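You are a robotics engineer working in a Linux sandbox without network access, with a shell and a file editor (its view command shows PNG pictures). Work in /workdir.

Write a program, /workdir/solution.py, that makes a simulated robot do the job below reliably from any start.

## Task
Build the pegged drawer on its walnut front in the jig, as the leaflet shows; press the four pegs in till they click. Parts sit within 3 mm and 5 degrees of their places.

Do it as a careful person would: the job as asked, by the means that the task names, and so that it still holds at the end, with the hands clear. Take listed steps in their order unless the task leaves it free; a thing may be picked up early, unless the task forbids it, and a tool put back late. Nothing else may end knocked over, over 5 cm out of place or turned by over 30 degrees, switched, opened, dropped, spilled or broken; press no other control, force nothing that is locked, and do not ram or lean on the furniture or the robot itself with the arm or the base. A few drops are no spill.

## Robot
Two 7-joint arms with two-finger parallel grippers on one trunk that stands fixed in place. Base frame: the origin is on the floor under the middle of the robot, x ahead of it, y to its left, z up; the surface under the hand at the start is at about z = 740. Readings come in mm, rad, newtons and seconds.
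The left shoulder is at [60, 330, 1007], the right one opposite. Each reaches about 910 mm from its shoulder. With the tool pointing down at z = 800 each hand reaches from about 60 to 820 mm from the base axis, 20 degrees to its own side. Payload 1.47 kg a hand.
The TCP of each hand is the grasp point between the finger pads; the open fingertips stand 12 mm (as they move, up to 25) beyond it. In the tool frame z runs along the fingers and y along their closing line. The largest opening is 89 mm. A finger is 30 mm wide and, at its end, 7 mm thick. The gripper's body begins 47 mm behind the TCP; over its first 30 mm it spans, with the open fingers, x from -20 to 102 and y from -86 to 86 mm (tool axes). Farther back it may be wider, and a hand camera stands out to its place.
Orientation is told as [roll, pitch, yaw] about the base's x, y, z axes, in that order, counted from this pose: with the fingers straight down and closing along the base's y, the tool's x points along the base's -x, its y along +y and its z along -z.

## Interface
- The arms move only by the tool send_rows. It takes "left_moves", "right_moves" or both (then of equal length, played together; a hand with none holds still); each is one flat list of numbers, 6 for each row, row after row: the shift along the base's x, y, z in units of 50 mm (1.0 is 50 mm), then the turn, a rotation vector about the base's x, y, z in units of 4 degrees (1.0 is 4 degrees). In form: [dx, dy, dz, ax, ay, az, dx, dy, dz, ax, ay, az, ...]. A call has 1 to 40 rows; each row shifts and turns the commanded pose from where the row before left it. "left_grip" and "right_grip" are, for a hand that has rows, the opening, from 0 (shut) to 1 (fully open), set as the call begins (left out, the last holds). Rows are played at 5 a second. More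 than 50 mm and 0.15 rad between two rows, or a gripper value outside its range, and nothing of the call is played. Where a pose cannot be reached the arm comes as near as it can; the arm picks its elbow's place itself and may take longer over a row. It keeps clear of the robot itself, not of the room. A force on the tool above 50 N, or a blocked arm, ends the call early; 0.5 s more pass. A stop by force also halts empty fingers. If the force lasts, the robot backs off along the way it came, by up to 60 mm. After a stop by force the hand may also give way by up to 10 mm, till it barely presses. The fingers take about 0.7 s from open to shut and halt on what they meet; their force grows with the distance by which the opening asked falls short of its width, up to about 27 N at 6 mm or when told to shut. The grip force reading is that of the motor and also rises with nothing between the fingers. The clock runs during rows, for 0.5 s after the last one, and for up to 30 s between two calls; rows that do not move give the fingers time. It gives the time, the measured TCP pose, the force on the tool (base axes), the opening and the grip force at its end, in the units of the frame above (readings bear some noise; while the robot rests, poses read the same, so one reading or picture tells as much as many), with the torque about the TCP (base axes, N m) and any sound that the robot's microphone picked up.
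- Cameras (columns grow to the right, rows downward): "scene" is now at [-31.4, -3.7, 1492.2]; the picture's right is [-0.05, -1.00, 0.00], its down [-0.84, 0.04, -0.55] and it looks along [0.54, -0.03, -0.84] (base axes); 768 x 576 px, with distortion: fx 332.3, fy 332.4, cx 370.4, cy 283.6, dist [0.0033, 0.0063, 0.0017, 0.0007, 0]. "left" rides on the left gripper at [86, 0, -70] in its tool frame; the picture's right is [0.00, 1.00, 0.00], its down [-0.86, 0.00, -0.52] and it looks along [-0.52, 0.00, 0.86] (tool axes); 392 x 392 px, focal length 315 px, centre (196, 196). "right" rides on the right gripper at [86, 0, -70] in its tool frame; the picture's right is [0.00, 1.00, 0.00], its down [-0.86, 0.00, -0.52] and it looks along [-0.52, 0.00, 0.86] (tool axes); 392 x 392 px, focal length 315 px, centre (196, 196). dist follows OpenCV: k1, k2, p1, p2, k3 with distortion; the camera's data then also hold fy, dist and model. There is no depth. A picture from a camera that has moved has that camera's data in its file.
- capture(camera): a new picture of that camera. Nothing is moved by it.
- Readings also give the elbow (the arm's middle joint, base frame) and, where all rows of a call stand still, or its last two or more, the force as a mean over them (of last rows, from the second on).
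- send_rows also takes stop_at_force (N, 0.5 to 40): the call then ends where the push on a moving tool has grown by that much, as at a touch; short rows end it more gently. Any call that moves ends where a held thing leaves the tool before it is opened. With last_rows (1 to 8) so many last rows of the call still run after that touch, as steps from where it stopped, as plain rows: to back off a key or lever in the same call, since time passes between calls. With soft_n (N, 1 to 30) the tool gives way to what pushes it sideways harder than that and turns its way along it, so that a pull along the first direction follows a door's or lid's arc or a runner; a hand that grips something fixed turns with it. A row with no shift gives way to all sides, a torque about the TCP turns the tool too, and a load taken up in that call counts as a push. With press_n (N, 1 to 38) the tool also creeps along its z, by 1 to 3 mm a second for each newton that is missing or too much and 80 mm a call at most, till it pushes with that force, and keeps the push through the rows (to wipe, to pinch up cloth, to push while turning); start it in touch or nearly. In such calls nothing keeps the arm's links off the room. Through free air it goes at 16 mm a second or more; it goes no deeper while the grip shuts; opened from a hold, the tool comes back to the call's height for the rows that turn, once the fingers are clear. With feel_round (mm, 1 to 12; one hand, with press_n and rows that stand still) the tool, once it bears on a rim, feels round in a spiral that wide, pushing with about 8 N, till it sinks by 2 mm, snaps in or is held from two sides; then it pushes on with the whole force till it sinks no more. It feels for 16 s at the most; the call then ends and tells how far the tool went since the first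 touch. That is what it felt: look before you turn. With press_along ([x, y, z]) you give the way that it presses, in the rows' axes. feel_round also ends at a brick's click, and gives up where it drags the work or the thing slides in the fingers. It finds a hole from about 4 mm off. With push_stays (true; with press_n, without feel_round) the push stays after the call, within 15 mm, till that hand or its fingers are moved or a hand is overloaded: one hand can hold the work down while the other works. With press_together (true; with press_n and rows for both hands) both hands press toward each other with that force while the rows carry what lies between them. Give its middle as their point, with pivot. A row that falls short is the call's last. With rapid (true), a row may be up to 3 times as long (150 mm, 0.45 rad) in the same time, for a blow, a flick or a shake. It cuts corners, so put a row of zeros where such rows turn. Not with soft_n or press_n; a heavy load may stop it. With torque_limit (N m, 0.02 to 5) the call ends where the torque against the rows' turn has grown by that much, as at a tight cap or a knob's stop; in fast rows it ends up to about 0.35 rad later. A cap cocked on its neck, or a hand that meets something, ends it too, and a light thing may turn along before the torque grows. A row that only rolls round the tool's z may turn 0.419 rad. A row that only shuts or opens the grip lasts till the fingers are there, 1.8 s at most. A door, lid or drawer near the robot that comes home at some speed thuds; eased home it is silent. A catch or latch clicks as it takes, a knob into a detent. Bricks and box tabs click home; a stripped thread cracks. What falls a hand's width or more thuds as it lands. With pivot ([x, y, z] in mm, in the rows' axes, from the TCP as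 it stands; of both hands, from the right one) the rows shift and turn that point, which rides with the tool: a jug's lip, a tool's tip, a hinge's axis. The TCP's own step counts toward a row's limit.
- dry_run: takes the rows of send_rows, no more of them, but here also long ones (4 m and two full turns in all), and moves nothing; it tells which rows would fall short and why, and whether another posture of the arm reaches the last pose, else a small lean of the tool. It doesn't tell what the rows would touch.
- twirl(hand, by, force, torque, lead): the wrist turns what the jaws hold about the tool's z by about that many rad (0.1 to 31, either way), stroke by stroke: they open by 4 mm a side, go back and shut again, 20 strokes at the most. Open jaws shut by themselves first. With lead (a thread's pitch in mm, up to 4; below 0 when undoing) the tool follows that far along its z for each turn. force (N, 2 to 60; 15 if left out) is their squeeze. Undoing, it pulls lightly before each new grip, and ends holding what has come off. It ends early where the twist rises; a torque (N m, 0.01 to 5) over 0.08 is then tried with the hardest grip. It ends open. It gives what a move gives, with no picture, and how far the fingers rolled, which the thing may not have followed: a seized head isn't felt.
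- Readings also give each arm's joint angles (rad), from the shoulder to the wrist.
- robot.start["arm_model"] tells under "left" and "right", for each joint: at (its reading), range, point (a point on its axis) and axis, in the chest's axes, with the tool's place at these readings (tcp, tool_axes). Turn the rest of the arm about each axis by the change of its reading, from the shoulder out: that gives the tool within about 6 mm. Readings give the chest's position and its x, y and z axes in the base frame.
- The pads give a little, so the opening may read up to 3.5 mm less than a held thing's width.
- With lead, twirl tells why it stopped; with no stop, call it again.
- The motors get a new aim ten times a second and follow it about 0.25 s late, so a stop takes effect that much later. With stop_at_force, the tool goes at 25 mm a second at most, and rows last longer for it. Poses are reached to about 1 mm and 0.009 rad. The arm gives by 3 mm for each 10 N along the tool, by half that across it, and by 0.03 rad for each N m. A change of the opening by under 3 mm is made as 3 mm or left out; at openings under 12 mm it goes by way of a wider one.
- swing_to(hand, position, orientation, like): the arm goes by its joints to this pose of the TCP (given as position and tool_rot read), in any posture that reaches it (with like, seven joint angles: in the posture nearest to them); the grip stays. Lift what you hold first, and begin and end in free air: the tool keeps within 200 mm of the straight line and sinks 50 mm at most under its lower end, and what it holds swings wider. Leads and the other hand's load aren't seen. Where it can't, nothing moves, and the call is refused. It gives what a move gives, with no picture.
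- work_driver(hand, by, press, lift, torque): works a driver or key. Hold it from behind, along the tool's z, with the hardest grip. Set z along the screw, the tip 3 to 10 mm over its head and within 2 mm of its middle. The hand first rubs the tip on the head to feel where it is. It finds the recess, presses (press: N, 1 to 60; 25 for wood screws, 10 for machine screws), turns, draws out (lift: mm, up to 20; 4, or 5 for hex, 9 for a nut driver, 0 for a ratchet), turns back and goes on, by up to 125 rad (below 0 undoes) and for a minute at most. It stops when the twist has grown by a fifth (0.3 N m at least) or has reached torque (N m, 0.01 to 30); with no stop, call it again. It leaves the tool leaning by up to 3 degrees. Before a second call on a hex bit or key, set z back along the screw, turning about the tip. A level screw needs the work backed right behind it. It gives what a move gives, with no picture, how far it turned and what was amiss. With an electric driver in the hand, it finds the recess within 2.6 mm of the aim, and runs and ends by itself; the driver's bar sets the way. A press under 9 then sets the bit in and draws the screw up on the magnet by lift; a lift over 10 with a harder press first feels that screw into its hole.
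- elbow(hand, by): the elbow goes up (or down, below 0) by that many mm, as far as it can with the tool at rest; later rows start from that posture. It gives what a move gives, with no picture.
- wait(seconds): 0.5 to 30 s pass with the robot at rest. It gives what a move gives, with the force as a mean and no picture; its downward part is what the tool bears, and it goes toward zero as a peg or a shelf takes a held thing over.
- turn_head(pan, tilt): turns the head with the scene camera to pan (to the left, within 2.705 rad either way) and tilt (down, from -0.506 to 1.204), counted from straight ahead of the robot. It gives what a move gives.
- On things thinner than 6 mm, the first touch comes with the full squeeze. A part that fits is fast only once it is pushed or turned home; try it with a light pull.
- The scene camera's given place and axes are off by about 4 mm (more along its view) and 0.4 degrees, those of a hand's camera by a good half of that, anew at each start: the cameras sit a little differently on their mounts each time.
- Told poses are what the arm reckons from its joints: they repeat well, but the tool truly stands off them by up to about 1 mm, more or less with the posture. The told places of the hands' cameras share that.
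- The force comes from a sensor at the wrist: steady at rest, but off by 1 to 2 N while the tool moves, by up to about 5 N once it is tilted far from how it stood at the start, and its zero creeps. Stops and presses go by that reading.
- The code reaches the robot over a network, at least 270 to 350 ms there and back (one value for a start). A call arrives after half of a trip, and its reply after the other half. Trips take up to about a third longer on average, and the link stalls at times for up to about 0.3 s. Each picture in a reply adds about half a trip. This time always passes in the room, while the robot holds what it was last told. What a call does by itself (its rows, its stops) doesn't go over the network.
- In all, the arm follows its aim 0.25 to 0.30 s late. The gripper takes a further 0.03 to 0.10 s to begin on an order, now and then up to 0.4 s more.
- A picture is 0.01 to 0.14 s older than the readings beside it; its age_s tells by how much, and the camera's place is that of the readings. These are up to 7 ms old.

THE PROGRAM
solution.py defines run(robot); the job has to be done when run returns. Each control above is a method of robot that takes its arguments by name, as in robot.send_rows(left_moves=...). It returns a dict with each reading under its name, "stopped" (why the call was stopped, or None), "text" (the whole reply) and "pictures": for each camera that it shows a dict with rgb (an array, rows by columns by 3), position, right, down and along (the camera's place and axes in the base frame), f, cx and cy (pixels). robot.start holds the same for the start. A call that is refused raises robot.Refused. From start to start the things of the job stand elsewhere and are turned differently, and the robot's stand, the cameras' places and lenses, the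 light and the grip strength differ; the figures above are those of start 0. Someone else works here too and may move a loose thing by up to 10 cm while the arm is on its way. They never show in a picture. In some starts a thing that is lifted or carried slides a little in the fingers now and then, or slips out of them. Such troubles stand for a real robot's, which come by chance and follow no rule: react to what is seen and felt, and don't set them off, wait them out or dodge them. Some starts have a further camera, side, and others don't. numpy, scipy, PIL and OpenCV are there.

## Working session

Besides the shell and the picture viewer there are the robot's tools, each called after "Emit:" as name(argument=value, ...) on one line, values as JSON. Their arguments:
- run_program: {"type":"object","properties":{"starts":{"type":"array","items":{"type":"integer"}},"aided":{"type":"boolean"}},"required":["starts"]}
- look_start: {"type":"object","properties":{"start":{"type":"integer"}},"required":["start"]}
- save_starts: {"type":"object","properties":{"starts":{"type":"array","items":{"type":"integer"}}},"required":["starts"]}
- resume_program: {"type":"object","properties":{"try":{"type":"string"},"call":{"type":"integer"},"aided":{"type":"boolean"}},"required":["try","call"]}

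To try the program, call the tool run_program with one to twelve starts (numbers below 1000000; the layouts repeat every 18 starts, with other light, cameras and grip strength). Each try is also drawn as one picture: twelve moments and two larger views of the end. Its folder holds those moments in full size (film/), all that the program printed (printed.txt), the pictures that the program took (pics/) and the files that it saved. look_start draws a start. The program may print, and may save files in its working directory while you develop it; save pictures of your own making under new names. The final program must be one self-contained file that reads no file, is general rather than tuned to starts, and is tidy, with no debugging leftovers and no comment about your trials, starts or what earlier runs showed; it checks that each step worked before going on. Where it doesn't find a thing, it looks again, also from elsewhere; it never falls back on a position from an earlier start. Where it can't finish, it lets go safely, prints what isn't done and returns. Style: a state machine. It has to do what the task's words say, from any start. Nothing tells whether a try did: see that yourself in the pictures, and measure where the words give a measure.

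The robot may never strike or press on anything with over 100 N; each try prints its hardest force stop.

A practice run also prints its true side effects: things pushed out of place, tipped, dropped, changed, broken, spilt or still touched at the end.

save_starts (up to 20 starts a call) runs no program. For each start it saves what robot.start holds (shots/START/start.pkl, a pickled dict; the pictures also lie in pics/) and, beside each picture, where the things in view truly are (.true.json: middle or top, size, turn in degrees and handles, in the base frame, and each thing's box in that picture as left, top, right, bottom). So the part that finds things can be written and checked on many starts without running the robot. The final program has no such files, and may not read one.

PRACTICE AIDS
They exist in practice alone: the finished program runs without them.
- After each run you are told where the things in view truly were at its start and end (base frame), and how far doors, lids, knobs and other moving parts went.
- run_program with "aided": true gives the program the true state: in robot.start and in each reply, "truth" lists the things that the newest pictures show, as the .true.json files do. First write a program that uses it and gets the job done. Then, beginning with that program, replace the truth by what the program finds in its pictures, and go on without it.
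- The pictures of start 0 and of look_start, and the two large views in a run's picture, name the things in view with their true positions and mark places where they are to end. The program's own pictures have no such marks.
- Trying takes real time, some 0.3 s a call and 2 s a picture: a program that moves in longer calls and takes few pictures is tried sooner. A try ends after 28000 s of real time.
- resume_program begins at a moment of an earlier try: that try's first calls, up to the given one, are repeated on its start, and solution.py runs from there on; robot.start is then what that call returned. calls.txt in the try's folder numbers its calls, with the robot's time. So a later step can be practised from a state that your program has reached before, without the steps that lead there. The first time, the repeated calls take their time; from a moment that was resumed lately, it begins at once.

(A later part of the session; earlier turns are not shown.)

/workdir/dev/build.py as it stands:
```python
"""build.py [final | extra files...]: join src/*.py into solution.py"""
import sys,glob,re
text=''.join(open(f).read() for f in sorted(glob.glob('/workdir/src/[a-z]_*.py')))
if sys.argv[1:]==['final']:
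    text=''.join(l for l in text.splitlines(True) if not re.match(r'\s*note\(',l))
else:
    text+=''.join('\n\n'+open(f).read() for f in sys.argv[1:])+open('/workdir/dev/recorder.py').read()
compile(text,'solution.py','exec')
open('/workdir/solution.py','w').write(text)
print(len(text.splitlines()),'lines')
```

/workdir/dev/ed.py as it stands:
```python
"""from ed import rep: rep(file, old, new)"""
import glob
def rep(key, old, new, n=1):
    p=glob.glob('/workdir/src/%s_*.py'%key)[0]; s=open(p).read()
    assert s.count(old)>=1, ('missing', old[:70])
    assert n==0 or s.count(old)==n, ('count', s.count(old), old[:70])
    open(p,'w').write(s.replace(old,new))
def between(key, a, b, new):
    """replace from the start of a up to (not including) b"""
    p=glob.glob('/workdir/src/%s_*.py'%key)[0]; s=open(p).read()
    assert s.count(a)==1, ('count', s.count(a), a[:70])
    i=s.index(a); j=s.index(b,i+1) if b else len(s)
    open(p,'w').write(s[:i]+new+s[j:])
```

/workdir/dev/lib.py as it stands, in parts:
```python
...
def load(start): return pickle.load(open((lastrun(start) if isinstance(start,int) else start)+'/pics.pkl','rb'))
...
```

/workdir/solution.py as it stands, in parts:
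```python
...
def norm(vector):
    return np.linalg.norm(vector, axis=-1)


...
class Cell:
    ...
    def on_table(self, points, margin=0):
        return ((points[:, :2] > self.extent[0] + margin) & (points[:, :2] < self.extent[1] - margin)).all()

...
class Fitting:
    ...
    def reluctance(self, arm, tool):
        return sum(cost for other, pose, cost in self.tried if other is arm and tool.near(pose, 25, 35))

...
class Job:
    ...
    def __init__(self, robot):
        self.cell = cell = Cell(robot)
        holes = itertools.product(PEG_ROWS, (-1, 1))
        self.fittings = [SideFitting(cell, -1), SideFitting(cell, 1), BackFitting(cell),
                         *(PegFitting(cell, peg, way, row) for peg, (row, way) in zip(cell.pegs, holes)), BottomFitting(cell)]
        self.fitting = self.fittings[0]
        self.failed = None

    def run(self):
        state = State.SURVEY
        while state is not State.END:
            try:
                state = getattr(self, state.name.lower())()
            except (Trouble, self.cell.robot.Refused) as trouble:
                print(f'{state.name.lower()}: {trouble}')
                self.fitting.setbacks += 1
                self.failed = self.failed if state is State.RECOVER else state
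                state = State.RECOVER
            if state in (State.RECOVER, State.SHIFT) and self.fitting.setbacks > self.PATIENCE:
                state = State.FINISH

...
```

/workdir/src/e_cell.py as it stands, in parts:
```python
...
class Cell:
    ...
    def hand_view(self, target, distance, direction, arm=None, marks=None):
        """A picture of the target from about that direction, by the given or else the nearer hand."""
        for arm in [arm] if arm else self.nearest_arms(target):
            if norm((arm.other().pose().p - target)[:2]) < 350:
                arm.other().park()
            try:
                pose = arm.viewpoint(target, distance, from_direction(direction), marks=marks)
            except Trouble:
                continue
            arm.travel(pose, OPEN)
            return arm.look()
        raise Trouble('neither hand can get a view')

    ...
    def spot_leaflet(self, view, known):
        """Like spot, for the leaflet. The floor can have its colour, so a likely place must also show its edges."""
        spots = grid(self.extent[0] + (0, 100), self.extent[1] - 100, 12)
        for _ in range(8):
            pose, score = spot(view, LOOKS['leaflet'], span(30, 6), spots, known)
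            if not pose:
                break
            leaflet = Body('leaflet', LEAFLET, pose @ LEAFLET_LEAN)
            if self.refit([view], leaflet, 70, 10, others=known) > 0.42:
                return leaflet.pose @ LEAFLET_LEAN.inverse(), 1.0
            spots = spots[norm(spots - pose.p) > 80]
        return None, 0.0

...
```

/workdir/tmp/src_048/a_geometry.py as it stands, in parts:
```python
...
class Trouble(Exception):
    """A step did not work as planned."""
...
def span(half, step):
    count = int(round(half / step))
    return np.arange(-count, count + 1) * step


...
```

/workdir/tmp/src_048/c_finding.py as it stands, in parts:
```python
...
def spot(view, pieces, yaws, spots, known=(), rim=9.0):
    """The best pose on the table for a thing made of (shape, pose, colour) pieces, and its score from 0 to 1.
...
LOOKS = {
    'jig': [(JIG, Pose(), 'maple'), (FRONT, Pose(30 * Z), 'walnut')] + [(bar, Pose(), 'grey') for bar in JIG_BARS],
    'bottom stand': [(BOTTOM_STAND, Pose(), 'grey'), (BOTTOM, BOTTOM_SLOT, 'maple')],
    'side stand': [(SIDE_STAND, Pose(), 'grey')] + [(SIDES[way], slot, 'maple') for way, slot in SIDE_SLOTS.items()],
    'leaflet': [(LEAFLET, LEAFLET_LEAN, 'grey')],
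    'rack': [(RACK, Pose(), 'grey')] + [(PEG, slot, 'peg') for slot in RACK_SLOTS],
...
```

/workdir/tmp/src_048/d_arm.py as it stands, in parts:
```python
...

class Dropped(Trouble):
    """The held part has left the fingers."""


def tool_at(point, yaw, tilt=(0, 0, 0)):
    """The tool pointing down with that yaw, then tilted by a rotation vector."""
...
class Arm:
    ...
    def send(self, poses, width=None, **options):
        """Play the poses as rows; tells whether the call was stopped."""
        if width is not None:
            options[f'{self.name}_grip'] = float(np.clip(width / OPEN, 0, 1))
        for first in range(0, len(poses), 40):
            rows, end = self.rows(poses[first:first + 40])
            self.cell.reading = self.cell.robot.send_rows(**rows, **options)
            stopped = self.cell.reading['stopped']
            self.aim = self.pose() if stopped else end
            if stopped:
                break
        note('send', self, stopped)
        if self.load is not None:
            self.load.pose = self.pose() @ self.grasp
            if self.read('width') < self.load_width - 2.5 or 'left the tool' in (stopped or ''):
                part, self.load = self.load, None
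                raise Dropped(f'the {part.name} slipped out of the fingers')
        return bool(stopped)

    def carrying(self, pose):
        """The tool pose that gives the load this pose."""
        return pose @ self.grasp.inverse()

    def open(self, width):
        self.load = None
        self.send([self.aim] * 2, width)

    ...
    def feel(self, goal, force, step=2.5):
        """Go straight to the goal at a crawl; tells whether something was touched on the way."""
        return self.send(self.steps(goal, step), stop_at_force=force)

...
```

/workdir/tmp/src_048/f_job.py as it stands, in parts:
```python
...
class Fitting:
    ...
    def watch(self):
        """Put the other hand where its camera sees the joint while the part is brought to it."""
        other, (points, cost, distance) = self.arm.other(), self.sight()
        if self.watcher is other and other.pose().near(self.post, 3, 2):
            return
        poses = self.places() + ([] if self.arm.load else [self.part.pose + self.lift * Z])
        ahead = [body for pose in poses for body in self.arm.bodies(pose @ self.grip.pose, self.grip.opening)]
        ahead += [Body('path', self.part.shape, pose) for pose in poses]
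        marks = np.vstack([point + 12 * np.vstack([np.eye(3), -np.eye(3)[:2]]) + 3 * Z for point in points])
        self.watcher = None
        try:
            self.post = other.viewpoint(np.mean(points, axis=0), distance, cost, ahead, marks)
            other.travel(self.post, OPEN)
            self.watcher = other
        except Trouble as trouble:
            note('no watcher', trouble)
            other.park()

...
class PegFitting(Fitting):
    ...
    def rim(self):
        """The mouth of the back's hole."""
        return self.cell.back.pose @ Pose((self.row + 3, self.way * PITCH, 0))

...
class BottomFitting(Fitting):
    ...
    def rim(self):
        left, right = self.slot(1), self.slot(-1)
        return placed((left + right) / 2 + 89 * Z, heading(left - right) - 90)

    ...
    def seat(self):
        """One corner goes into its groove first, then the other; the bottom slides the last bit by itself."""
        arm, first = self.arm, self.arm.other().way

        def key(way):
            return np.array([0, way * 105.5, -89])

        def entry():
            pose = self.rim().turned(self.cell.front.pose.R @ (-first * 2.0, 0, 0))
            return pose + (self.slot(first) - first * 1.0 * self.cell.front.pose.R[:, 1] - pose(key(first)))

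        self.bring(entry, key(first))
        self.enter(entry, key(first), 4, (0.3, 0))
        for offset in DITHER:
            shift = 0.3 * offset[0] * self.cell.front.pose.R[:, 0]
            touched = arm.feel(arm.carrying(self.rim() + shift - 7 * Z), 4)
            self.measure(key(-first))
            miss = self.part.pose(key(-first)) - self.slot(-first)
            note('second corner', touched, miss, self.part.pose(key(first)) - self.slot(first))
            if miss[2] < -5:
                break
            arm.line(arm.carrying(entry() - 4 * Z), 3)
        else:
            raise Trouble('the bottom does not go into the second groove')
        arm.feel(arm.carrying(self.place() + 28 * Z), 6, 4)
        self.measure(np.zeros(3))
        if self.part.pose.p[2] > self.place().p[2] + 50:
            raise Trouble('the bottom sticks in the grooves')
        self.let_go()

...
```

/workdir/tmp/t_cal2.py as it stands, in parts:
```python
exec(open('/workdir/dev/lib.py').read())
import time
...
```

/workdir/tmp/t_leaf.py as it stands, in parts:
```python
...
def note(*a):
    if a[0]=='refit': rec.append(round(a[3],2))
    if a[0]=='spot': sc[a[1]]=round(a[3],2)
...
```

```bash
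cd /workdir; awk 'length>140{print FILENAME": "FNR": "$0}' src/*.py | grep -v "note("; python3 - <<'E'
import sys
sys.path.insert(0,'/workdir/dev')
from ed import *
rep('d', '''class Dropped(Trouble):
    """The held part has left the fingers."""


''', '', 1)
rep('d', 'raise Dropped(', 'raise Trouble(', 1)
rep('f', "touched = arm.feel(arm.carrying(self.rim() + shift - 7 * Z), 4)", "arm.feel(arm.carrying(self.rim() + shift - 7 * Z), 4)", 1)
rep('f', "note('second corner', touched, miss,", "note('second corner', miss,", 1)
rep('e', "pose, score = spot(view, LOOKS['leaflet'], span(30, 6), spots, known)", "pose, _ = spot(view, LOOKS['leaflet'], span(30, 6), spots, known)", 1)
rep('f', """        except Trouble as trouble:
            note('no watcher', trouble)
""", """        except Trouble:
            note('no watcher')
""", 1)
E
grep -n "Dropped" -r dev/*.py src | head; python3 -c "import numpy as np; print(np.__version__, issubclass(np.linalg.LinAlgError, ValueError))"
```

```text
src/f_job.py: 152:             free = np.cumprod((low > min(low[0], 3) - 1.5 - np.minimum(lengths / 20, 2.5)) & [cell.on_table(points, 25) for points in trail])
src/f_job.py: 176:                     options += [(price + norm(tool.p - arm.chain.shoulder) / 150 + self.reluctance(arm, tool), arm, poses) for arm in cell.arms]
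2.3.5 True
```

```bash
cd /workdir; python3 - <<'E'
import sys
sys.path.insert(0,'/workdir/dev')
from ed import *
rep('f', """            free = np.cumprod((low > min(low[0], 3) - 1.5 - np.minimum(lengths / 20, 2.5)) & [cell.on_table(points, 25) for points in trail])
""", """            unblocked = low > min(low[0], 3) - 1.5 - np.minimum(lengths / 20, 2.5)
            free = np.cumprod(unblocked & [cell.on_table(points, 25) for points in trail])
""", 1)
rep('f', """                    options += [(price + norm(tool.p - arm.chain.shoulder) / 150 + self.reluctance(arm, tool), arm, poses) for arm in cell.arms]
""", """                    options += [(price + norm(tool.p - arm.chain.shoulder) / 150 + self.reluctance(arm, tool), arm, poses)
                                for arm in cell.arms]
""", 1)
rep('g', """        self.failed = None
""", """        self.failed = None
        self.troubles = Trouble, robot.Refused, ValueError     # the last comes from a fit that has nothing to go on
""", 1)
rep('g', "except (Trouble, self.cell.robot.Refused) as trouble:", "except self.troubles as trouble:", 2)
E
python3 dev/build.py final; python3 dev/lint.py; grep -nE "#" solution.py | grep -v -- "-------" | cut -c1-170; rm -rf tmp/src_050; cp -r src tmp/src_050; cp solution.py tmp/solution_final_050.py
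```

```text
2403 lines
unused def choose 2331
unused def check 2369
unused def recover 2376
unused def finish 2389
unused arg edges eye 158
unused arg edges place 507
unused arg cost pose 2174
longest 139 0
1018 def open(self, width):
1973 arm.open(self.grip.opening)
2314 print(f'{state.name.lower()}: {trouble}')
2396 print(f'finish: {trouble}')
2398 print(f'Not done: {", ".join(missing)}.' if missing else 'The drawer is built.')
240:        self.rest = None    # the pose at which it was seen to stand for good
265:# Each part's axes are those of the finished drawer: x toward the grooves, y along the front, z up.
267:PITCH = 107.5               # from the drawer's middle to the middle of a side
269:SHOULDER = 161.0            # the height of a side under the back
271:PEG_SLOPE = 6.0             # of a peg that lies on the table
272:PEG_ROWS = (-15.0, 13.5)    # the pegs' places along x, from the middle of the front
287:# The fixtures have their origins on the table. The leaflet's origin is the middle of its foot.
301:GAMMA = 2.2     # the light at a pixel is its value to this power
571:FINGER = 30.0   # a finger's width
592:# log(red / green) and log(blue / green), each less that of the table's green mat
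613:        weights['peg'] = weights['walnut'] + 0.8 * weights['maple'] + 0.6 * weights['grey']     # from afar a peg's colour blurs
615:        overexposed = red > np.log(250)     # there only the blue tells wood from grey
826:BEND, SIDEWAYS_GIVE = 0.18, 0.6     # about how far the fingertips go sideways for each newton along and across the tool
863:        self.limits[5, 0] = 0.07    # the wrist stays bent the same way
946:        self.parked = self.bodies(self.home)[-5:]   # the upper arm, which stays near the table
1321:# How far a body may be off along and about its axes, by how it is supported.
1348:        self.haze = []      # room that the arms keep out of while a part in it is not yet measured
1684:    lift = approach = None      # how far the part is lifted; from how far the fingers come
1685:    hover = 30                  # how far over its place the part is first held
1686:    spins = (0 * Z,)            # the turns that leave the part as it is
1687:    lies = ()                   # the turns after which it can rest on the table
1688:    holds = (0,)                # where along its length, from its middle, it may be held when it lies; the best first
1689:    tips = ()                   # the turns from which it topples back, when it is let go on an edge
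1690:    gap = 9                     # how far the open fingers stand off it
1691:    margin = 2                  # how far they keep off other things; this grows when they are blocked
1692:    wobble = STANDING           # how far the part may be off where it stands
1693:    heights = (0,)              # about how far over its place it may stick, and still be pressed home
1694:    leans = 0                   # how far it may then lean
1695:    loose = np.inf              # from this height on it is only caught on a rim, and can be lifted off
1702:        self.tried = []         # an arm, a tool pose with which it has been at the part, and a cost for doing so again
2281:    SURVEY = enum.auto()    # find the fixtures and calibrate the cameras
2282:    CHOOSE = enum.auto()    # pick the leaflet's next step
2283:    FIND = enum.auto()      # measure where its part is
2284:    SHIFT = enum.auto()     # lay a part that lies awkwardly down elsewhere, or push it there
2289:    RECOVER = enum.auto()   # get clear after a trouble and decide where to go on
2290:    FINISH = enum.auto()    # let go, park the arms and report
2297:    PATIENCE = 14   # setbacks with one part before giving up
2306:        self.troubles = Trouble, robot.Refused, ValueError     # the last comes from a fit that has nothing to go on
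```

Emit:
run_program(starts=[172,173,174,175,176,177,178,179,180,181,182,183])

```text
start 172: the program ran to its end; ended at 1238 s after 545 calls; force stops 0; side effects: none; picture: runs/050_start172/film.png
truly, at the start (base frame, mm): left maple side middle [465.0, 265.0, 832.0], turned -90.0 degrees; right maple side middle [465.0, 195.0, 831.0], turned -90.0 degrees; housed maple back middle [349.0, -430.0, 748.0], turned -127.0 degrees; sliding plywood bottom middle [478.0, -360.0, 835.0], turned -90.0 degrees; button peg middle [330.0, 284.0, 763.0], turned -90.0 degrees; button peg middle [330.0, 248.0, 763.0], turned -90.0 degrees; button peg middle [330.0, 212.0, 763.0], turned -90.0 degrees; button peg middle [330.0, 176.0, 763.0], turned -90.0 degrees; grooved drawer front middle [430.0, -50.0, 761.0], turned -90.0 degrees; leaflet middle [694.0, 199.0, 873.0], turned -81.0 degrees
truly, at the end (base frame, mm): left maple side middle [435.0, 58.0, 847.0], turned -90.0 degrees; right maple side middle [435.0, -157.0, 846.0], turned -90.0 degrees; housed maple back middle [427.0, -50.0, 925.0], turned -90.0 degrees; sliding plywood bottom middle [459.0, -50.0, 852.0], turned -90.0 degrees; button peg middle [415.0, 58.0, 923.0], turned -89.0 degrees; button peg middle [443.0, 58.0, 924.0], turned -97.0 degrees; button peg middle [443.0, -158.0, 923.0], turned -121.0 degrees; button peg middle [415.0, -157.0, 923.0], turned -90.0 degrees
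seat: the peg slipped out of the fingers
shift: the fingers missed the peg
The drawer is built.

start 173: the program ran to its end; ended at 1119 s after 526 calls; force stops 0; side effects: none; picture: runs/050_start173/film.png
truly, at the start (base frame, mm): left maple side middle [465.0, 315.0, 832.0], turned -90.0 degrees; right maple side middle [465.0, 245.0, 831.0], turned -90.0 degrees; housed maple back middle [335.0, -284.0, 748.0], turned 27.0 degrees; sliding plywood bottom middle [478.0, -310.0, 835.0], turned -90.0 degrees; button peg middle [330.0, 334.0, 763.0], turned -90.0 degrees; button peg middle [330.0, 298.0, 763.0], turned -90.0 degrees; button peg middle [330.0, 262.0, 763.0], turned -90.0 degrees; button peg middle [326.0, 195.0, 745.0], turned 92.0 degrees; leaflet middle [690.0, 44.0, 873.0], turned -100.0 degrees; grooved drawer front middle [430.0, 0.0, 761.0], turned -90.0 degrees
truly, at the end (base frame, mm): left maple side middle [435.0, 107.0, 847.0], turned -90.0 degrees; right maple side middle [434.0, -108.0, 846.0], turned -90.0 degrees; housed maple back middle [427.0, 0.0, 925.0], turned -90.0 degrees; sliding plywood bottom middle [459.0, -1.0, 852.0], turned -90.0 degrees; button peg middle [415.0, 107.0, 923.0], turned -90.0 degrees; button peg middle [443.0, -108.0, 923.0], turned -91.0 degrees; button peg middle [415.0, -108.0, 923.0], turned -91.0 degrees; button peg middle [443.0, 107.0, 923.0], turned 80.0 degrees
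seat: cannot see how the peg sits in the fingers
seat: cannot see how the peg sits in the fingers
The drawer is built.

start 174: the program ran to its end; ended at 906 s after 420 calls; force stops 0; side effects: none; picture: runs/050_start174/film.png
truly, at the start (base frame, mm): left maple side middle [515.0, 265.0, 832.0], turned -90.0 degrees; right maple side middle [515.0, 195.0, 831.0], turned -90.0 degrees; housed maple back middle [647.0, -109.0, 748.0], turned -105.0 degrees; sliding plywood bottom middle [528.0, -360.0, 835.0], turned -90.0 degrees; button peg middle [380.0, 284.0, 763.0], turned -90.0 degrees; button peg middle [380.0, 248.0, 763.0], turned -90.0 degrees; button peg middle [380.0, 212.0, 763.0], turned -90.0 degrees; button peg middle [380.0, 176.0, 763.0], turned -90.0 degrees; grooved drawer front middle [480.0, -50.0, 761.0], turned -90.0 degrees; leaflet middle [832.0, 28.0, 873.0], turned -90.0 degrees
truly, at the end (base frame, mm): left maple side middle [485.0, 58.0, 847.0], turned -90.0 degrees; right maple side middle [485.0, -158.0, 846.0], turned -90.0 degrees; housed maple back middle [477.0, -50.0, 925.0], turned -90.0 degrees; sliding plywood bottom middle [509.0, -50.0, 852.0], turned -90.0 degrees; button peg middle [465.0, 58.0, 923.0], turned -65.0 degrees; button peg middle [493.0, 58.0, 923.0], turned -90.0 degrees; button peg middle [493.0, -158.0, 923.0], turned 1.0 degrees; button peg middle [465.0, -158.0, 923.0], turned -119.0 degrees
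The drawer is built.

start 175: the program ran to its end; ended at 1034 s after 511 calls; force stops 0; side effects: none; picture: runs/050_start175/film.png
truly, at the start (base frame, mm): left maple side middle [465.0, 365.0, 832.0], turned -90.0 degrees; right maple side middle [465.0, 295.0, 831.0], turned -90.0 degrees; housed maple back middle [293.0, -71.0, 748.0], turned -70.0 degrees; sliding plywood bottom middle [478.0, -260.0, 835.0], turned -90.0 degrees; button peg middle [330.0, 384.0, 763.0], turned -90.0 degrees; button peg middle [330.0, 348.0, 763.0], turned -90.0 degrees; button peg middle [330.0, 312.0, 763.0], turned -90.0 degrees; button peg middle [330.0, 240.0, 745.0], turned 72.0 degrees; grooved drawer front middle [430.0, 50.0, 761.0], turned -90.0 degrees; leaflet middle [725.0, 169.0, 873.0], turned -89.0 degrees
truly, at the end (base frame, mm): left maple side middle [435.0, 157.0, 847.0], turned -90.0 degrees; right maple side middle [434.0, -58.0, 846.0], turned -90.0 degrees; housed maple back middle [427.0, 50.0, 925.0], turned -90.0 degrees; sliding plywood bottom middle [458.0, 49.0, 852.0], turned -90.0 degrees; button peg middle [415.0, 157.0, 923.0], turned -91.0 degrees; button peg middle [443.0, -58.0, 923.0], turned -116.0 degrees; button peg middle [415.0, -58.0, 923.0], turned -110.0 degrees; button peg middle [443.0, 157.0, 923.0], turned 78.0 degrees
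The drawer is built.

start 176: the program ran to its end; ended at 1413 s after 731 calls; force stops 0; side effects: none; picture: runs/050_start176/film.png
truly, at the start (base frame, mm): left maple side middle [615.0, 115.0, 832.0], turned -90.0 degrees; right maple side middle [615.0, 45.0, 831.0], turned -90.0 degrees; housed maple back middle [484.0, -586.0, 748.0], turned -27.0 degrees; sliding plywood bottom middle [628.0, -510.0, 835.0], turned -90.0 degrees; button peg middle [469.0, 173.0, 745.0], turned 90.0 degrees; button peg middle [480.0, 98.0, 763.0], turned -90.0 degrees; button peg middle [480.0, 62.0, 763.0], turned -90.0 degrees; button peg middle [480.0, 26.0, 763.0], turned -90.0 degrees; grooved drawer front middle [580.0, -200.0, 761.0], turned -90.0 degrees
truly, at the end (base frame, mm): left maple side middle [584.0, -92.0, 847.0], turned -90.0 degrees; right maple side middle [585.0, -307.0, 846.0], turned -90.0 degrees; housed maple back middle [577.0, -200.0, 924.0], turned -90.0 degrees; sliding plywood bottom middle [609.0, -200.0, 852.0], turned -90.0 degrees; button peg middle [593.0, -92.0, 923.0], turned 154.0 degrees; button peg middle [565.0, -92.0, 923.0], turned -90.0 degrees; button peg middle [593.0, -307.0, 923.0], turned -90.0 degrees; button peg middle [565.0, -307.0, 923.0], turned -90.0 degrees
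seat: the peg does not go in
seat: the peg does not go in
The drawer is built.

start 177: the program ran to its end; ended at 936 s after 444 calls; force stops 0; side effects: none; picture: runs/050_start177/film.png
truly, at the start (base frame, mm): left maple side middle [615.0, 265.0, 832.0], turned -90.0 degrees; right maple side middle [615.0, 195.0, 831.0], turned -90.0 degrees; housed maple back middle [510.0, -407.0, 748.0], turned 76.0 degrees; sliding plywood bottom middle [628.0, -360.0, 835.0], turned -90.0 degrees; button peg middle [419.0, 271.0, 745.0], turned -45.0 degrees; button peg middle [480.0, 248.0, 763.0], turned -90.0 degrees; button peg middle [480.0, 212.0, 763.0], turned -90.0 degrees; button peg middle [480.0, 176.0, 763.0], turned -90.0 degrees; grooved drawer front middle [580.0, -50.0, 761.0], turned -90.0 degrees; leaflet middle [823.0, 239.0, 873.0], turned -100.0 degrees
truly, at the end (base frame, mm): left maple side middle [585.0, 58.0, 847.0], turned -90.0 degrees; right maple side middle [585.0, -158.0, 846.0], turned -90.0 degrees; housed maple back middle [577.0, -50.0, 924.0], turned -90.0 degrees; sliding plywood bottom middle [609.0, -50.0, 852.0], turned -90.0 degrees; button peg middle [594.0, 58.0, 923.0], turned 171.0 degrees; button peg middle [566.0, 58.0, 923.0], turned -90.0 degrees; button peg middle [593.0, -158.0, 923.0], turned -30.0 degrees; button peg middle [565.0, -157.0, 923.0], turned -60.0 degrees
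take: the back is not where it was
The drawer is built.

start 178: the program ran to its end; ended at 947 s after 438 calls; force stops 0; side effects: none; picture: runs/050_start178/film.png
truly, at the start (base frame, mm): left maple side middle [515.0, 265.0, 832.0], turned -90.0 degrees; right maple side middle [515.0, 195.0, 831.0], turned -90.0 degrees; housed maple back middle [612.0, -164.0, 748.0], turned -87.0 degrees; sliding plywood bottom middle [528.0, -360.0, 835.0], turned -90.0 degrees; button peg middle [380.0, 284.0, 763.0], turned -90.0 degrees; button peg middle [380.0, 248.0, 763.0], turned -90.0 degrees; button peg middle [380.0, 212.0, 763.0], turned -90.0 degrees; button peg middle [380.0, 176.0, 763.0], turned -90.0 degrees; grooved drawer front middle [480.0, -50.0, 761.0], turned -90.0 degrees
truly, at the end (base frame, mm): left maple side middle [485.0, 57.0, 847.0], turned -90.0 degrees; right maple side middle [485.0, -158.0, 846.0], turned -90.0 degrees; housed maple back middle [477.0, -50.0, 924.0], turned -90.0 degrees; sliding plywood bottom middle [509.0, -50.0, 852.0], turned -90.0 degrees; button peg middle [465.0, 58.0, 923.0], turned -90.0 degrees; button peg middle [493.0, 57.0, 923.0], turned -90.0 degrees; button peg middle [493.0, -158.0, 924.0], turned 0.0 degrees; button peg middle [465.0, -158.0, 923.0], turned -70.0 degrees
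take: the left side slipped out of the fingers
The drawer is built.

start 179: the program ran to its end; ended at 1045 s after 482 calls; force stops 0; side effects: none; picture: runs/050_start179/film.png
truly, at the start (base frame, mm): left maple side middle [465.0, 315.0, 832.0], turned -90.0 degrees; right maple side middle [465.0, 245.0, 831.0], turned -90.0 degrees; housed maple back middle [342.0, -348.0, 748.0], turned -116.0 degrees; sliding plywood bottom middle [478.0, -310.0, 835.0], turned -90.0 degrees; button peg middle [257.0, 340.0, 745.0], turned -29.0 degrees; button peg middle [330.0, 298.0, 763.0], turned -90.0 degrees; button peg middle [330.0, 262.0, 763.0], turned -90.0 degrees; button peg middle [330.0, 226.0, 763.0], turned -90.0 degrees; leaflet middle [646.0, 262.0, 873.0], turned -84.0 degrees; grooved drawer front middle [430.0, 0.0, 761.0], turned -90.0 degrees
truly, at the end (base frame, mm): left maple side middle [435.0, 108.0, 847.0], turned -90.0 degrees; right maple side middle [434.0, -107.0, 846.0], turned -90.0 degrees; housed maple back middle [426.0, 0.0, 925.0], turned -90.0 degrees; sliding plywood bottom middle [458.0, -1.0, 852.0], turned -90.0 degrees; button peg middle [443.0, 108.0, 923.0], turned 73.0 degrees; button peg middle [415.0, 108.0, 923.0], turned -91.0 degrees; button peg middle [442.0, -108.0, 924.0], turned -91.0 degrees; button peg middle [414.0, -107.0, 923.0], turned -92.0 degrees
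shift: the right hand has no clear way
The drawer is built.

start 180: the program crashed; ended at 8 s after 2 calls; force stops 0; side effects: none; picture: runs/050_start180/film.png
truly, at the start (base frame, mm): left maple side middle [515.0, 265.0, 832.0], turned -90.0 degrees; right maple side middle [515.0, 195.0, 831.0], turned -90.0 degrees; housed maple back middle [328.0, -257.0, 748.0], turned -65.0 degrees; sliding plywood bottom middle [528.0, -360.0, 835.0], turned -90.0 degrees; button peg middle [381.0, 370.0, 745.0], turned 164.0 degrees; button peg middle [380.0, 248.0, 763.0], turned -90.0 degrees; button peg middle [380.0, 212.0, 763.0], turned -90.0 degrees; button peg middle [380.0, 176.0, 763.0], turned -90.0 degrees; grooved drawer front middle [480.0, -50.0, 761.0], turned -90.0 degrees
truly, at the end (base frame, mm): left maple side middle [515.0, 265.0, 832.0], turned -90.0 degrees; right maple side middle [515.0, 195.0, 831.0], turned -90.0 degrees; housed maple back middle [328.0, -257.0, 748.0], turned -65.0 degrees; sliding plywood bottom middle [528.0, -360.0, 835.0], turned -90.0 degrees; button peg middle [381.0, 370.0, 745.0], turned 164.0 degrees; button peg middle [380.0, 248.0, 763.0], turned -90.0 degrees; button peg middle [380.0, 212.0, 763.0], turned -90.0 degrees; button peg middle [380.0, 176.0, 763.0], turned -90.0 degrees
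Traceback (most recent call last):
  File "solution.py", line 2403, in run
    Job(robot).run()
    ~~~~~~~~~~~~~~^^
  File "solution.py", line 2312, in run
    state = getattr(self, state.name.lower())()
  File "solution.py", line 2323, in survey
    cell.survey()
    ~~~~~~~~~~~^^
  File "solution.py", line 1558, in survey
    view = self.head_view(pan, tilt)
  File "solution.py", line 1377, in head_view
    if norm(np.subtract(self.reading['head pan, tilt'], (pan, tilt))) > 0.02:
                        ~~~~~~~~~~~~^^^^^^^^^^^^^^^^^^
KeyError: 'head pan, tilt'

start 181: the program ran to its end; ended at 920 s after 418 calls; force stops 0; side effects: none; picture: runs/050_start181/film.png
truly, at the start (base frame, mm): left maple side middle [615.0, 215.0, 832.0], turned -90.0 degrees; right maple side middle [615.0, 145.0, 831.0], turned -90.0 degrees; housed maple back middle [559.0, -501.0, 748.0], turned -94.0 degrees; sliding plywood bottom middle [628.0, -410.0, 835.0], turned -90.0 degrees; button peg middle [480.0, 234.0, 763.0], turned -90.0 degrees; button peg middle [480.0, 198.0, 763.0], turned -90.0 degrees; button peg middle [480.0, 162.0, 763.0], turned -90.0 degrees; button peg middle [480.0, 126.0, 763.0], turned -90.0 degrees; grooved drawer front middle [580.0, -100.0, 761.0], turned -90.0 degrees; leaflet middle [799.0, 179.0, 873.0], turned -80.0 degrees
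truly, at the end (base frame, mm): left maple side middle [585.0, 8.0, 847.0], turned -90.0 degrees; right maple side middle [585.0, -207.0, 846.0], turned -90.0 degrees; housed maple back middle [577.0, -100.0, 924.0], turned -90.0 degrees; sliding plywood bottom middle [609.0, -100.0, 852.0], turned -90.0 degrees; button peg middle [565.0, 8.0, 923.0], turned -110.0 degrees; button peg middle [593.0, 8.0, 923.0], turned -90.0 degrees; button peg middle [593.0, -207.0, 923.0], turned -89.0 degrees; button peg middle [565.0, -207.0, 923.0], turned -90.0 degrees
The drawer is built.

start 182: the program ran to its end; ended at 986 s after 474 calls; force stops 0; side effects: none; picture: runs/050_start182/film.png
truly, at the start (base frame, mm): left maple side middle [615.0, 265.0, 832.0], turned -90.0 degrees; right maple side middle [615.0, 195.0, 831.0], turned -90.0 degrees; housed maple back middle [508.0, -489.0, 748.0], turned -114.0 degrees; sliding plywood bottom middle [628.0, -360.0, 835.0], turned -90.0 degrees; button peg middle [532.0, 347.0, 745.0], turned 59.0 degrees; button peg middle [480.0, 248.0, 763.0], turned -90.0 degrees; button peg middle [480.0, 212.0, 763.0], turned -90.0 degrees; button peg middle [480.0, 176.0, 763.0], turned -90.0 degrees; grooved drawer front middle [580.0, -50.0, 761.0], turned -90.0 degrees
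truly, at the end (base frame, mm): left maple side middle [585.0, 57.0, 846.0], turned -90.0 degrees; right maple side middle [584.0, -158.0, 846.0], turned -90.0 degrees; housed maple back middle [577.0, -50.0, 924.0], turned -90.0 degrees; sliding plywood bottom middle [609.0, -50.0, 852.0], turned -90.0 degrees; button peg middle [593.0, 57.0, 923.0], turned 171.0 degrees; button peg middle [565.0, 57.0, 923.0], turned -90.0 degrees; button peg middle [592.0, -158.0, 923.0], turned -30.0 degrees; button peg middle [564.0, -158.0, 923.0], turned -60.0 degrees
The drawer is built.

start 183: the program ran to its end; ended at 930 s after 421 calls; force stops 0; side effects: none; picture: runs/050_start183/film.png
truly, at the start (base frame, mm): left maple side middle [465.0, 315.0, 832.0], turned -90.0 degrees; right maple side middle [465.0, 245.0, 831.0], turned -90.0 degrees; housed maple back middle [330.0, -425.0, 748.0], turned -5.0 degrees; sliding plywood bottom middle [478.0, -310.0, 835.0], turned -90.0 degrees; button peg middle [330.0, 334.0, 763.0], turned -90.0 degrees; button peg middle [330.0, 298.0, 763.0], turned -90.0 degrees; button peg middle [330.0, 262.0, 763.0], turned -90.0 degrees; button peg middle [330.0, 226.0, 763.0], turned -90.0 degrees; grooved drawer front middle [430.0, 0.0, 761.0], turned -90.0 degrees; leaflet middle [712.0, 189.0, 873.0], turned -87.0 degrees
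truly, at the end (base frame, mm): left maple side middle [434.0, 107.0, 847.0], turned -90.0 degrees; right maple side middle [435.0, -108.0, 846.0], turned -90.0 degrees; housed maple back middle [426.0, 0.0, 925.0], turned -90.0 degrees; sliding plywood bottom middle [459.0, 0.0, 852.0], turned -90.0 degrees; button peg middle [414.0, 107.0, 923.0], turned -90.0 degrees; button peg middle [442.0, 108.0, 923.0], turned -89.0 degrees; button peg middle [443.0, -108.0, 923.0], turned -90.0 degrees; button peg middle [415.0, -108.0, 923.0], turned -90.0 degrees
The drawer is built.
```

Emit:
save_starts(starts=[180])

```text
shots/180: start.pkl, pics/000_scene.true.json, pics/000_right.true.json, pics/000_left.true.json, pics/000_side.true.json
```

```bash
cd /workdir; python3 - <<'E'
import pickle,glob
s=pickle.load(open('shots/180/start.pkl','rb'))
for k,v in s.items():
    if k not in('pictures','arm_model','text'): print(k,v if len(str(v))<200 else '...')
print(s['text'][:3000])
print(list(s['pictures']))
for n,p in s['pictures'].items(): print(n,{k:(v if k!='rgb' else v.shape) for k,v in p.items()})
for f in sorted(glob.glob('shots/*/start.pkl')):
    t=pickle.load(open(f,'rb')); 
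    if set(t)!=set(s) or 'side' in t['pictures']: print(f, set(t)^set(s), list(t['pictures']))
E
```

```text
stopped None
clock 0.0
left_position [459.6, 357.5, 1064.8]
left_tool_rot [0.0, 0.0, 0.002]
left_wrist_force [0.0, 0.0, 0.0]
left_moment [0.0, 0.0, 0.0]
left_width 88.7
left_gripper_force 0.0
left_joint angles [1.114, -0.518, -0.925, 2.016, -0.408, 1.466, -2.838]
left_elbow [46.1, 453.8, 1277.2]
right_position [390.2, -33.4, 1073.0]
right_tool_rot [0.002, -0.002, 0.001]
right_wrist_force [0.0, 0.0, 0.0]
right_moment [0.0, 0.0, 0.0]
right_width 88.7
right_gripper_force 0.0
right_joint angles [0.663, -0.122, 0.063, 1.871, 0.009, 1.389, -2.417]
right_elbow [71.1, -316.8, 1304.0]
chest position [0.0, 0.0, 1007.0]
chest axes [[1.0, -0.0002, 0.0], [0.0002, 1.0, 0.0], [0.0, 0.0, 1.0]]
clock: 0.0
left_position: [459.6, 357.5, 1064.8]
left_tool_rot: [0.0, 0.0, 0.002]
left_wrist_force: [0.0, 0.0, 0.0]
left_moment: [0.0, 0.0, 0.0]
left_width: 88.7
left_gripper_force: 0.0
left_joint angles: [1.114, -0.518, -0.925, 2.016, -0.408, 1.466, -2.838]
left_elbow: [46.1, 453.8, 1277.2]
right_position: [390.2, -33.4, 1073.0]
right_tool_rot: [0.002, -0.002, 0.001]
right_wrist_force: [0.0, 0.0, 0.0]
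right_moment: [0.0, 0.0, 0.0]
right_width: 88.7
right_gripper_force: 0.0
right_joint angles: [0.663, -0.122, 0.063, 1.871, 0.009, 1.389, -2.417]
right_elbow: [71.1, -316.8, 1304.0]
chest position: [0.0, 0.0, 1007.0]
chest axes: [[1.0, -0.0002, 0.0], [0.0002, 1.0, 0.0], [0.0, 0.0, 1.0]]
['scene', 'right', 'left', 'side']
scene {'position': array([1962.7, -940. , 2330.9]), 'right': array([0.1835, 0.983 , 0.    ]), 'down': array([ 0.5321, -0.0993, -0.8409]), 'along': array([-0.8266,  0.1543, -0.5413]), 'f': 230.5, 'cx': 370.4, 'cy': 283.6, 'fy': 230.5, 'dist': array([0.0033, 0.0063, 0.0017, 0.0007, 0.    ]), 'model': 'radial', 'age_s': 0.098, 'rgb': (576, 768, 3)}
right {'position': array([ 304.8,  -33.9, 1143.9]), 'right': array([1.e-04, 1.e+00, 1.e-03]), 'down': array([ 8.557e-01, -5.000e-04,  5.176e-01]), 'along': array([ 5.176e-01,  8.000e-04, -8.557e-01]), 'f': 315.4, 'cx': 196.0, 'cy': 196.0, 'age_s': 0.046, 'rgb': (392, 392, 3)}
left {'position': array([ 373.7,  358.1, 1135.8]), 'right': array([-8.e-04,  1.e+00, -3.e-04]), 'down': array([0.8568, 0.001 , 0.5156]), 'along': array([ 5.156e-01,  1.000e-04, -8.568e-01]), 'f': 315.4, 'cx': 196.0, 'cy': 196.0, 'age_s': 0.03, 'rgb': (392, 392, 3)}
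side {'position': array([ -4038.1, -13886.1,   2331.3]), 'right': array([0.8067, 0.5909, 0.    ]), 'down': array([ 0.1182, -0.1613, -0.9798]), 'along': array([-0.579 ,  0.7904, -0.1999]), 'f': 151.0, 'cx': 236.0, 'cy': 180.0, 'age_s': 0.056, 'rgb': (360, 472, 3)}
shots/0/start.pkl {'head pan, tilt'} ['scene', 'right', 'left']
shots/1/start.pkl {'head pan, tilt'} ['scene', 'right', 'left']
shots/10/start.pkl {'head pan, tilt'} ['scene', 'right', 'left']
shots/1000/start.pkl {'head pan, tilt'} ['scene', 'right', 'left']
shots/1001/start.pkl {'head pan, tilt'} ['scene', 'right', 'left']
shots/1002/start.pkl {'head pan, tilt'} ['scene', 'right', 'left']
shots/1003/start.pkl {'head pan, tilt'} ['scene', 'right', 'left']
shots/11/start.pkl {'head pan, tilt'} ['scene', 'right', 'left']
shots/12/start.pkl {'head pan, tilt'} ['scene', 'right', 'left']
shots/13/start.pkl {'head pan, tilt'} ['scene', 'right', 'left']
shots/14/start.pkl {'head pan, tilt'} ['scene', 'right', 'left']
shots/15/start.pkl {'head pan, tilt'} ['scene', 'right', 'left']
shots/16/start.pkl {'head pan, tilt'} ['scene', 'right', 'left']
shots/17/start.pkl {'head pan, tilt'} ['scene', 'right', 'left']
shots/18/start.pkl {'head pan, tilt'} ['scene', 'right', 'left']
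shots/180/start.pkl set() ['scene', 'right', 'left', 'side']
shots/19/start.pkl {'head pan, tilt'} ['scene', 'right', 'left']
shots/2/start.pkl {'head pan, tilt'} ['scene', 'right', 'left']
shots/20/start.pkl {'head pan, tilt'} ['scene', 'right', 'left']
shots/3/start.pkl {'head pan, tilt'} ['scene', 'right', 'left']
shots/36/start.pkl {'head pan, tilt'} ['scene', 'right', 'left']
shots/37/start.pkl {'head pan, tilt'} ['scene', 'right', 'left']
shots/4/start.pkl {'head pan, tilt'} ['scene', 'right', 'left']
shots/5/start.pkl {'head pan, tilt'} ['scene', 'right', 'left']
shots/500006/start.pkl {'head pan, tilt'} ['scene', 'right', 'left']
shots/50005/start.pkl {'head pan, tilt'} ['scene', 'right', 'left']
shots/5004/start.pkl {'head pan, tilt'} ['scene', 'right', 'left']
shots/54/start.pkl {'head pan, tilt'} ['scene', 'right', 'left']
shots/55/start.pkl {'head pan, tilt'} ['scene', 'right', 'left']
shots/6/start.pkl {'head pan, tilt'} ['scene', 'right', 'left']
shots/7/start.pkl {'head pan, tilt'} ['scene', 'right', 'left']
shots/8/start.pkl {'head pan, tilt'} ['scene', 'right', 'left']
shots/9/start.pkl {'head pan, tilt'} ['scene', 'right', 'left']
```

View /workdir/runs/050_start180/film.png

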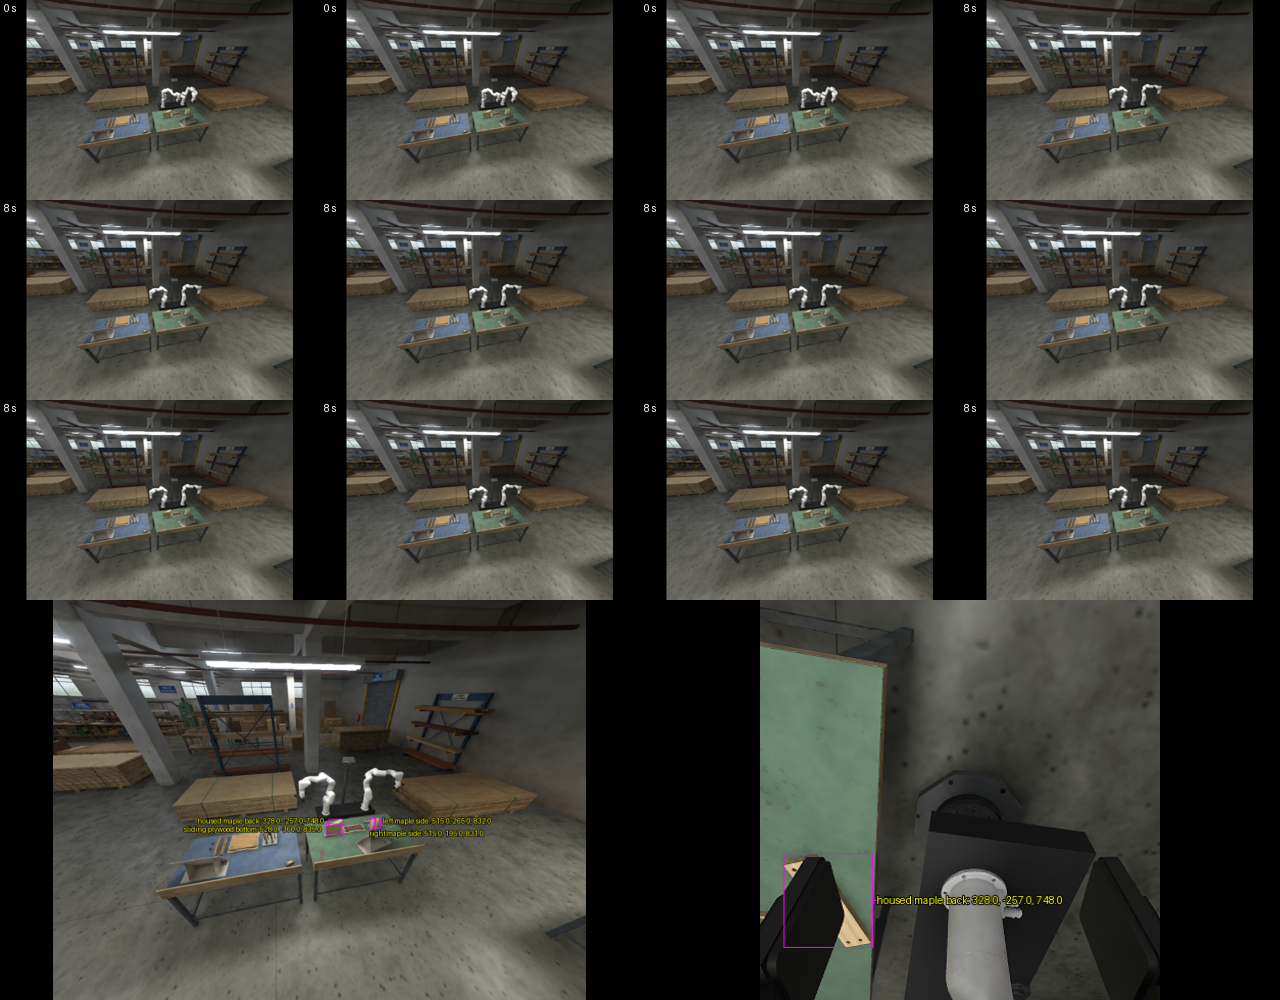

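Emit:
save_starts(starts=[2000,2001,2002,2003,2004,2005,2006,2007,2008,2009,2010,2011,2012,2013,2014,2015,2016,2017,2018,2019])

```text
shots/2000: start.pkl, pics/000_scene.true.json, pics/000_right.true.json, pics/000_left.true.json
shots/2001: start.pkl, pics/000_scene.true.json, pics/000_right.true.json, pics/000_left.true.json
shots/2002: start.pkl, pics/000_scene.true.json, pics/000_right.true.json, pics/000_left.true.json
shots/2003: start.pkl, pics/000_scene.true.json, pics/000_right.true.json, pics/000_left.true.json
shots/2004: start.pkl, pics/000_scene.true.json, pics/000_right.true.json, pics/000_left.true.json
shots/2005: start.pkl, pics/000_scene.true.json, pics/000_right.true.json, pics/000_left.true.json
shots/2006: start.pkl, pics/000_scene.true.json, pics/000_right.true.json, pics/000_left.true.json
shots/2007: start.pkl, pics/000_scene.true.json, pics/000_right.true.json, pics/000_left.true.json
shots/2008: start.pkl, pics/000_scene.true.json, pics/000_right.true.json, pics/000_left.true.json
shots/2009: start.pkl, pics/000_scene.true.json, pics/000_right.true.json, pics/000_left.true.json
shots/2010: start.pkl, pics/000_scene.true.json, pics/000_right.true.json, pics/000_left.true.json, pics/000_side.true.json
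shots/2011: start.pkl, pics/000_scene.true.json, pics/000_right.true.json, pics/000_left.true.json
shots/2012: start.pkl, pics/000_scene.true.json, pics/000_right.true.json, pics/000_left.true.json
shots/2013: start.pkl, pics/000_scene.true.json, pics/000_right.true.json, pics/000_left.true.json
shots/2014: start.pkl, pics/000_scene.true.json, pics/000_right.true.json, pics/000_left.true.json
shots/2015: start.pkl, pics/000_scene.true.json, pics/000_right.true.json, pics/000_left.true.json
shots/2016: start.pkl, pics/000_scene.true.json, pics/000_right.true.json, pics/000_left.true.json
shots/2017: start.pkl, pics/000_scene.true.json, pics/000_right.true.json, pics/000_left.true.json
shots/2018: start.pkl, pics/000_scene.true.json, pics/000_right.true.json, pics/000_left.true.json
shots/2019: start.pkl, pics/000_scene.true.json, pics/000_right.true.json, pics/000_left.true.json, pics/000_side.true.json
```

```bash
cd /workdir; for d in runs/*; do [ -f $d/pics/000_side.json ] && echo side $d; done; python3 - <<'E'
import json,glob,numpy as np
P={}
for f in glob.glob('/workdir/runs/*/pics/000_scene.json'):
    j=json.load(open(f)); P[int(f.split('start')[1].split('/')[0])]=(np.round(j['position']),j['f'])
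print(len(P))
A=np.array([[*p,f] for p,f in P.values()]); print(np.percentile(A,[0,5,50,95,99,100],axis=0))
E
du -sh shots runs; df -h /workdir | tail -1
```

```text
side runs/050_start180
109
[[ -38.    -940.    1486.     230.5  ]
 [ -34.     -24.6   1489.4    294.12 ]
 [ -31.     -10.    1494.     334.1  ]
 [ -24.       4.    1502.6    401.52 ]
 [ -17.24     8.84  1515.52   409.728]
 [1963.      10.    2331.     411.4  ]]
171M	shots
13G	runs
/dev/vda        252G   15G   67G  18% /
```

Emit:
save_starts(starts=[2020,2021,2022,2023,2024,2025,2026,2027,2028,2029,2030,2031,2032,2033,2034,2035,2036,2037,2038,2039])

```text
shots/2020: start.pkl, pics/000_scene.true.json, pics/000_right.true.json, pics/000_left.true.json
shots/2021: start.pkl, pics/000_scene.true.json, pics/000_right.true.json, pics/000_left.true.json
shots/2022: start.pkl, pics/000_scene.true.json, pics/000_right.true.json, pics/000_left.true.json
shots/2023: start.pkl, pics/000_scene.true.json, pics/000_right.true.json, pics/000_left.true.json
shots/2024: start.pkl, pics/000_scene.true.json, pics/000_right.true.json, pics/000_left.true.json
shots/2025: start.pkl, pics/000_scene.true.json, pics/000_right.true.json, pics/000_left.true.json
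shots/2026: start.pkl, pics/000_scene.true.json, pics/000_right.true.json, pics/000_left.true.json
shots/2027: start.pkl, pics/000_scene.true.json, pics/000_right.true.json, pics/000_left.true.json
shots/2028: start.pkl, pics/000_scene.true.json, pics/000_right.true.json, pics/000_left.true.json
shots/2029: start.pkl, pics/000_scene.true.json, pics/000_right.true.json, pics/000_left.true.json
shots/2030: start.pkl, pics/000_scene.true.json, pics/000_right.true.json, pics/000_left.true.json
shots/2031: start.pkl, pics/000_scene.true.json, pics/000_right.true.json, pics/000_left.true.json
shots/2032: start.pkl, pics/000_scene.true.json, pics/000_right.true.json, pics/000_left.true.json
shots/2033: start.pkl, pics/000_scene.true.json, pics/000_right.true.json, pics/000_left.true.json
shots/2034: start.pkl, pics/000_scene.true.json, pics/000_right.true.json, pics/000_left.true.json
shots/2035: start.pkl, pics/000_scene.true.json, pics/000_right.true.json, pics/000_left.true.json
shots/2036: start.pkl, pics/000_scene.true.json, pics/000_right.true.json, pics/000_left.true.json
shots/2037: start.pkl, pics/000_scene.true.json, pics/000_right.true.json, pics/000_left.true.json
shots/2038: start.pkl, pics/000_scene.true.json, pics/000_right.true.json, pics/000_left.true.json
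shots/2039: start.pkl, pics/000_scene.true.json, pics/000_right.true.json, pics/000_left.true.json
```

Emit:
save_starts(starts=[2040,2041,2042,2043,2044,2045,2046,2047,2048,2049,2050,2051,2052,2053,2054,2055,2056,2057,2058,2059])

```text
shots/2040: start.pkl, pics/000_scene.true.json, pics/000_right.true.json, pics/000_left.true.json, pics/000_side.true.json
shots/2041: start.pkl, pics/000_scene.true.json, pics/000_right.true.json, pics/000_left.true.json
shots/2042: start.pkl, pics/000_scene.true.json, pics/000_right.true.json, pics/000_left.true.json
shots/2043: start.pkl, pics/000_scene.true.json, pics/000_right.true.json, pics/000_left.true.json
shots/2044: start.pkl, pics/000_scene.true.json, pics/000_right.true.json, pics/000_left.true.json
shots/2045: start.pkl, pics/000_scene.true.json, pics/000_right.true.json, pics/000_left.true.json
shots/2046: start.pkl, pics/000_scene.true.json, pics/000_right.true.json, pics/000_left.true.json
shots/2047: start.pkl, pics/000_scene.true.json, pics/000_right.true.json, pics/000_left.true.json
shots/2048: start.pkl, pics/000_scene.true.json, pics/000_right.true.json, pics/000_left.true.json
shots/2049: start.pkl, pics/000_scene.true.json, pics/000_right.true.json, pics/000_left.true.json
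shots/2050: start.pkl, pics/000_scene.true.json, pics/000_right.true.json, pics/000_left.true.json
shots/2051: start.pkl, pics/000_scene.true.json, pics/000_right.true.json, pics/000_left.true.json
shots/2052: start.pkl, pics/000_scene.true.json, pics/000_right.true.json, pics/000_left.true.json
shots/2053: start.pkl, pics/000_scene.true.json, pics/000_right.true.json, pics/000_left.true.json
shots/2054: start.pkl, pics/000_scene.true.json, pics/000_right.true.json, pics/000_left.true.json
shots/2055: start.pkl, pics/000_scene.true.json, pics/000_right.true.json, pics/000_left.true.json
shots/2056: start.pkl, pics/000_scene.true.json, pics/000_right.true.json, pics/000_left.true.json
shots/2057: start.pkl, pics/000_scene.true.json, pics/000_right.true.json, pics/000_left.true.json
shots/2058: start.pkl, pics/000_scene.true.json, pics/000_right.true.json, pics/000_left.true.json
shots/2059: start.pkl, pics/000_scene.true.json, pics/000_right.true.json, pics/000_left.true.json
```

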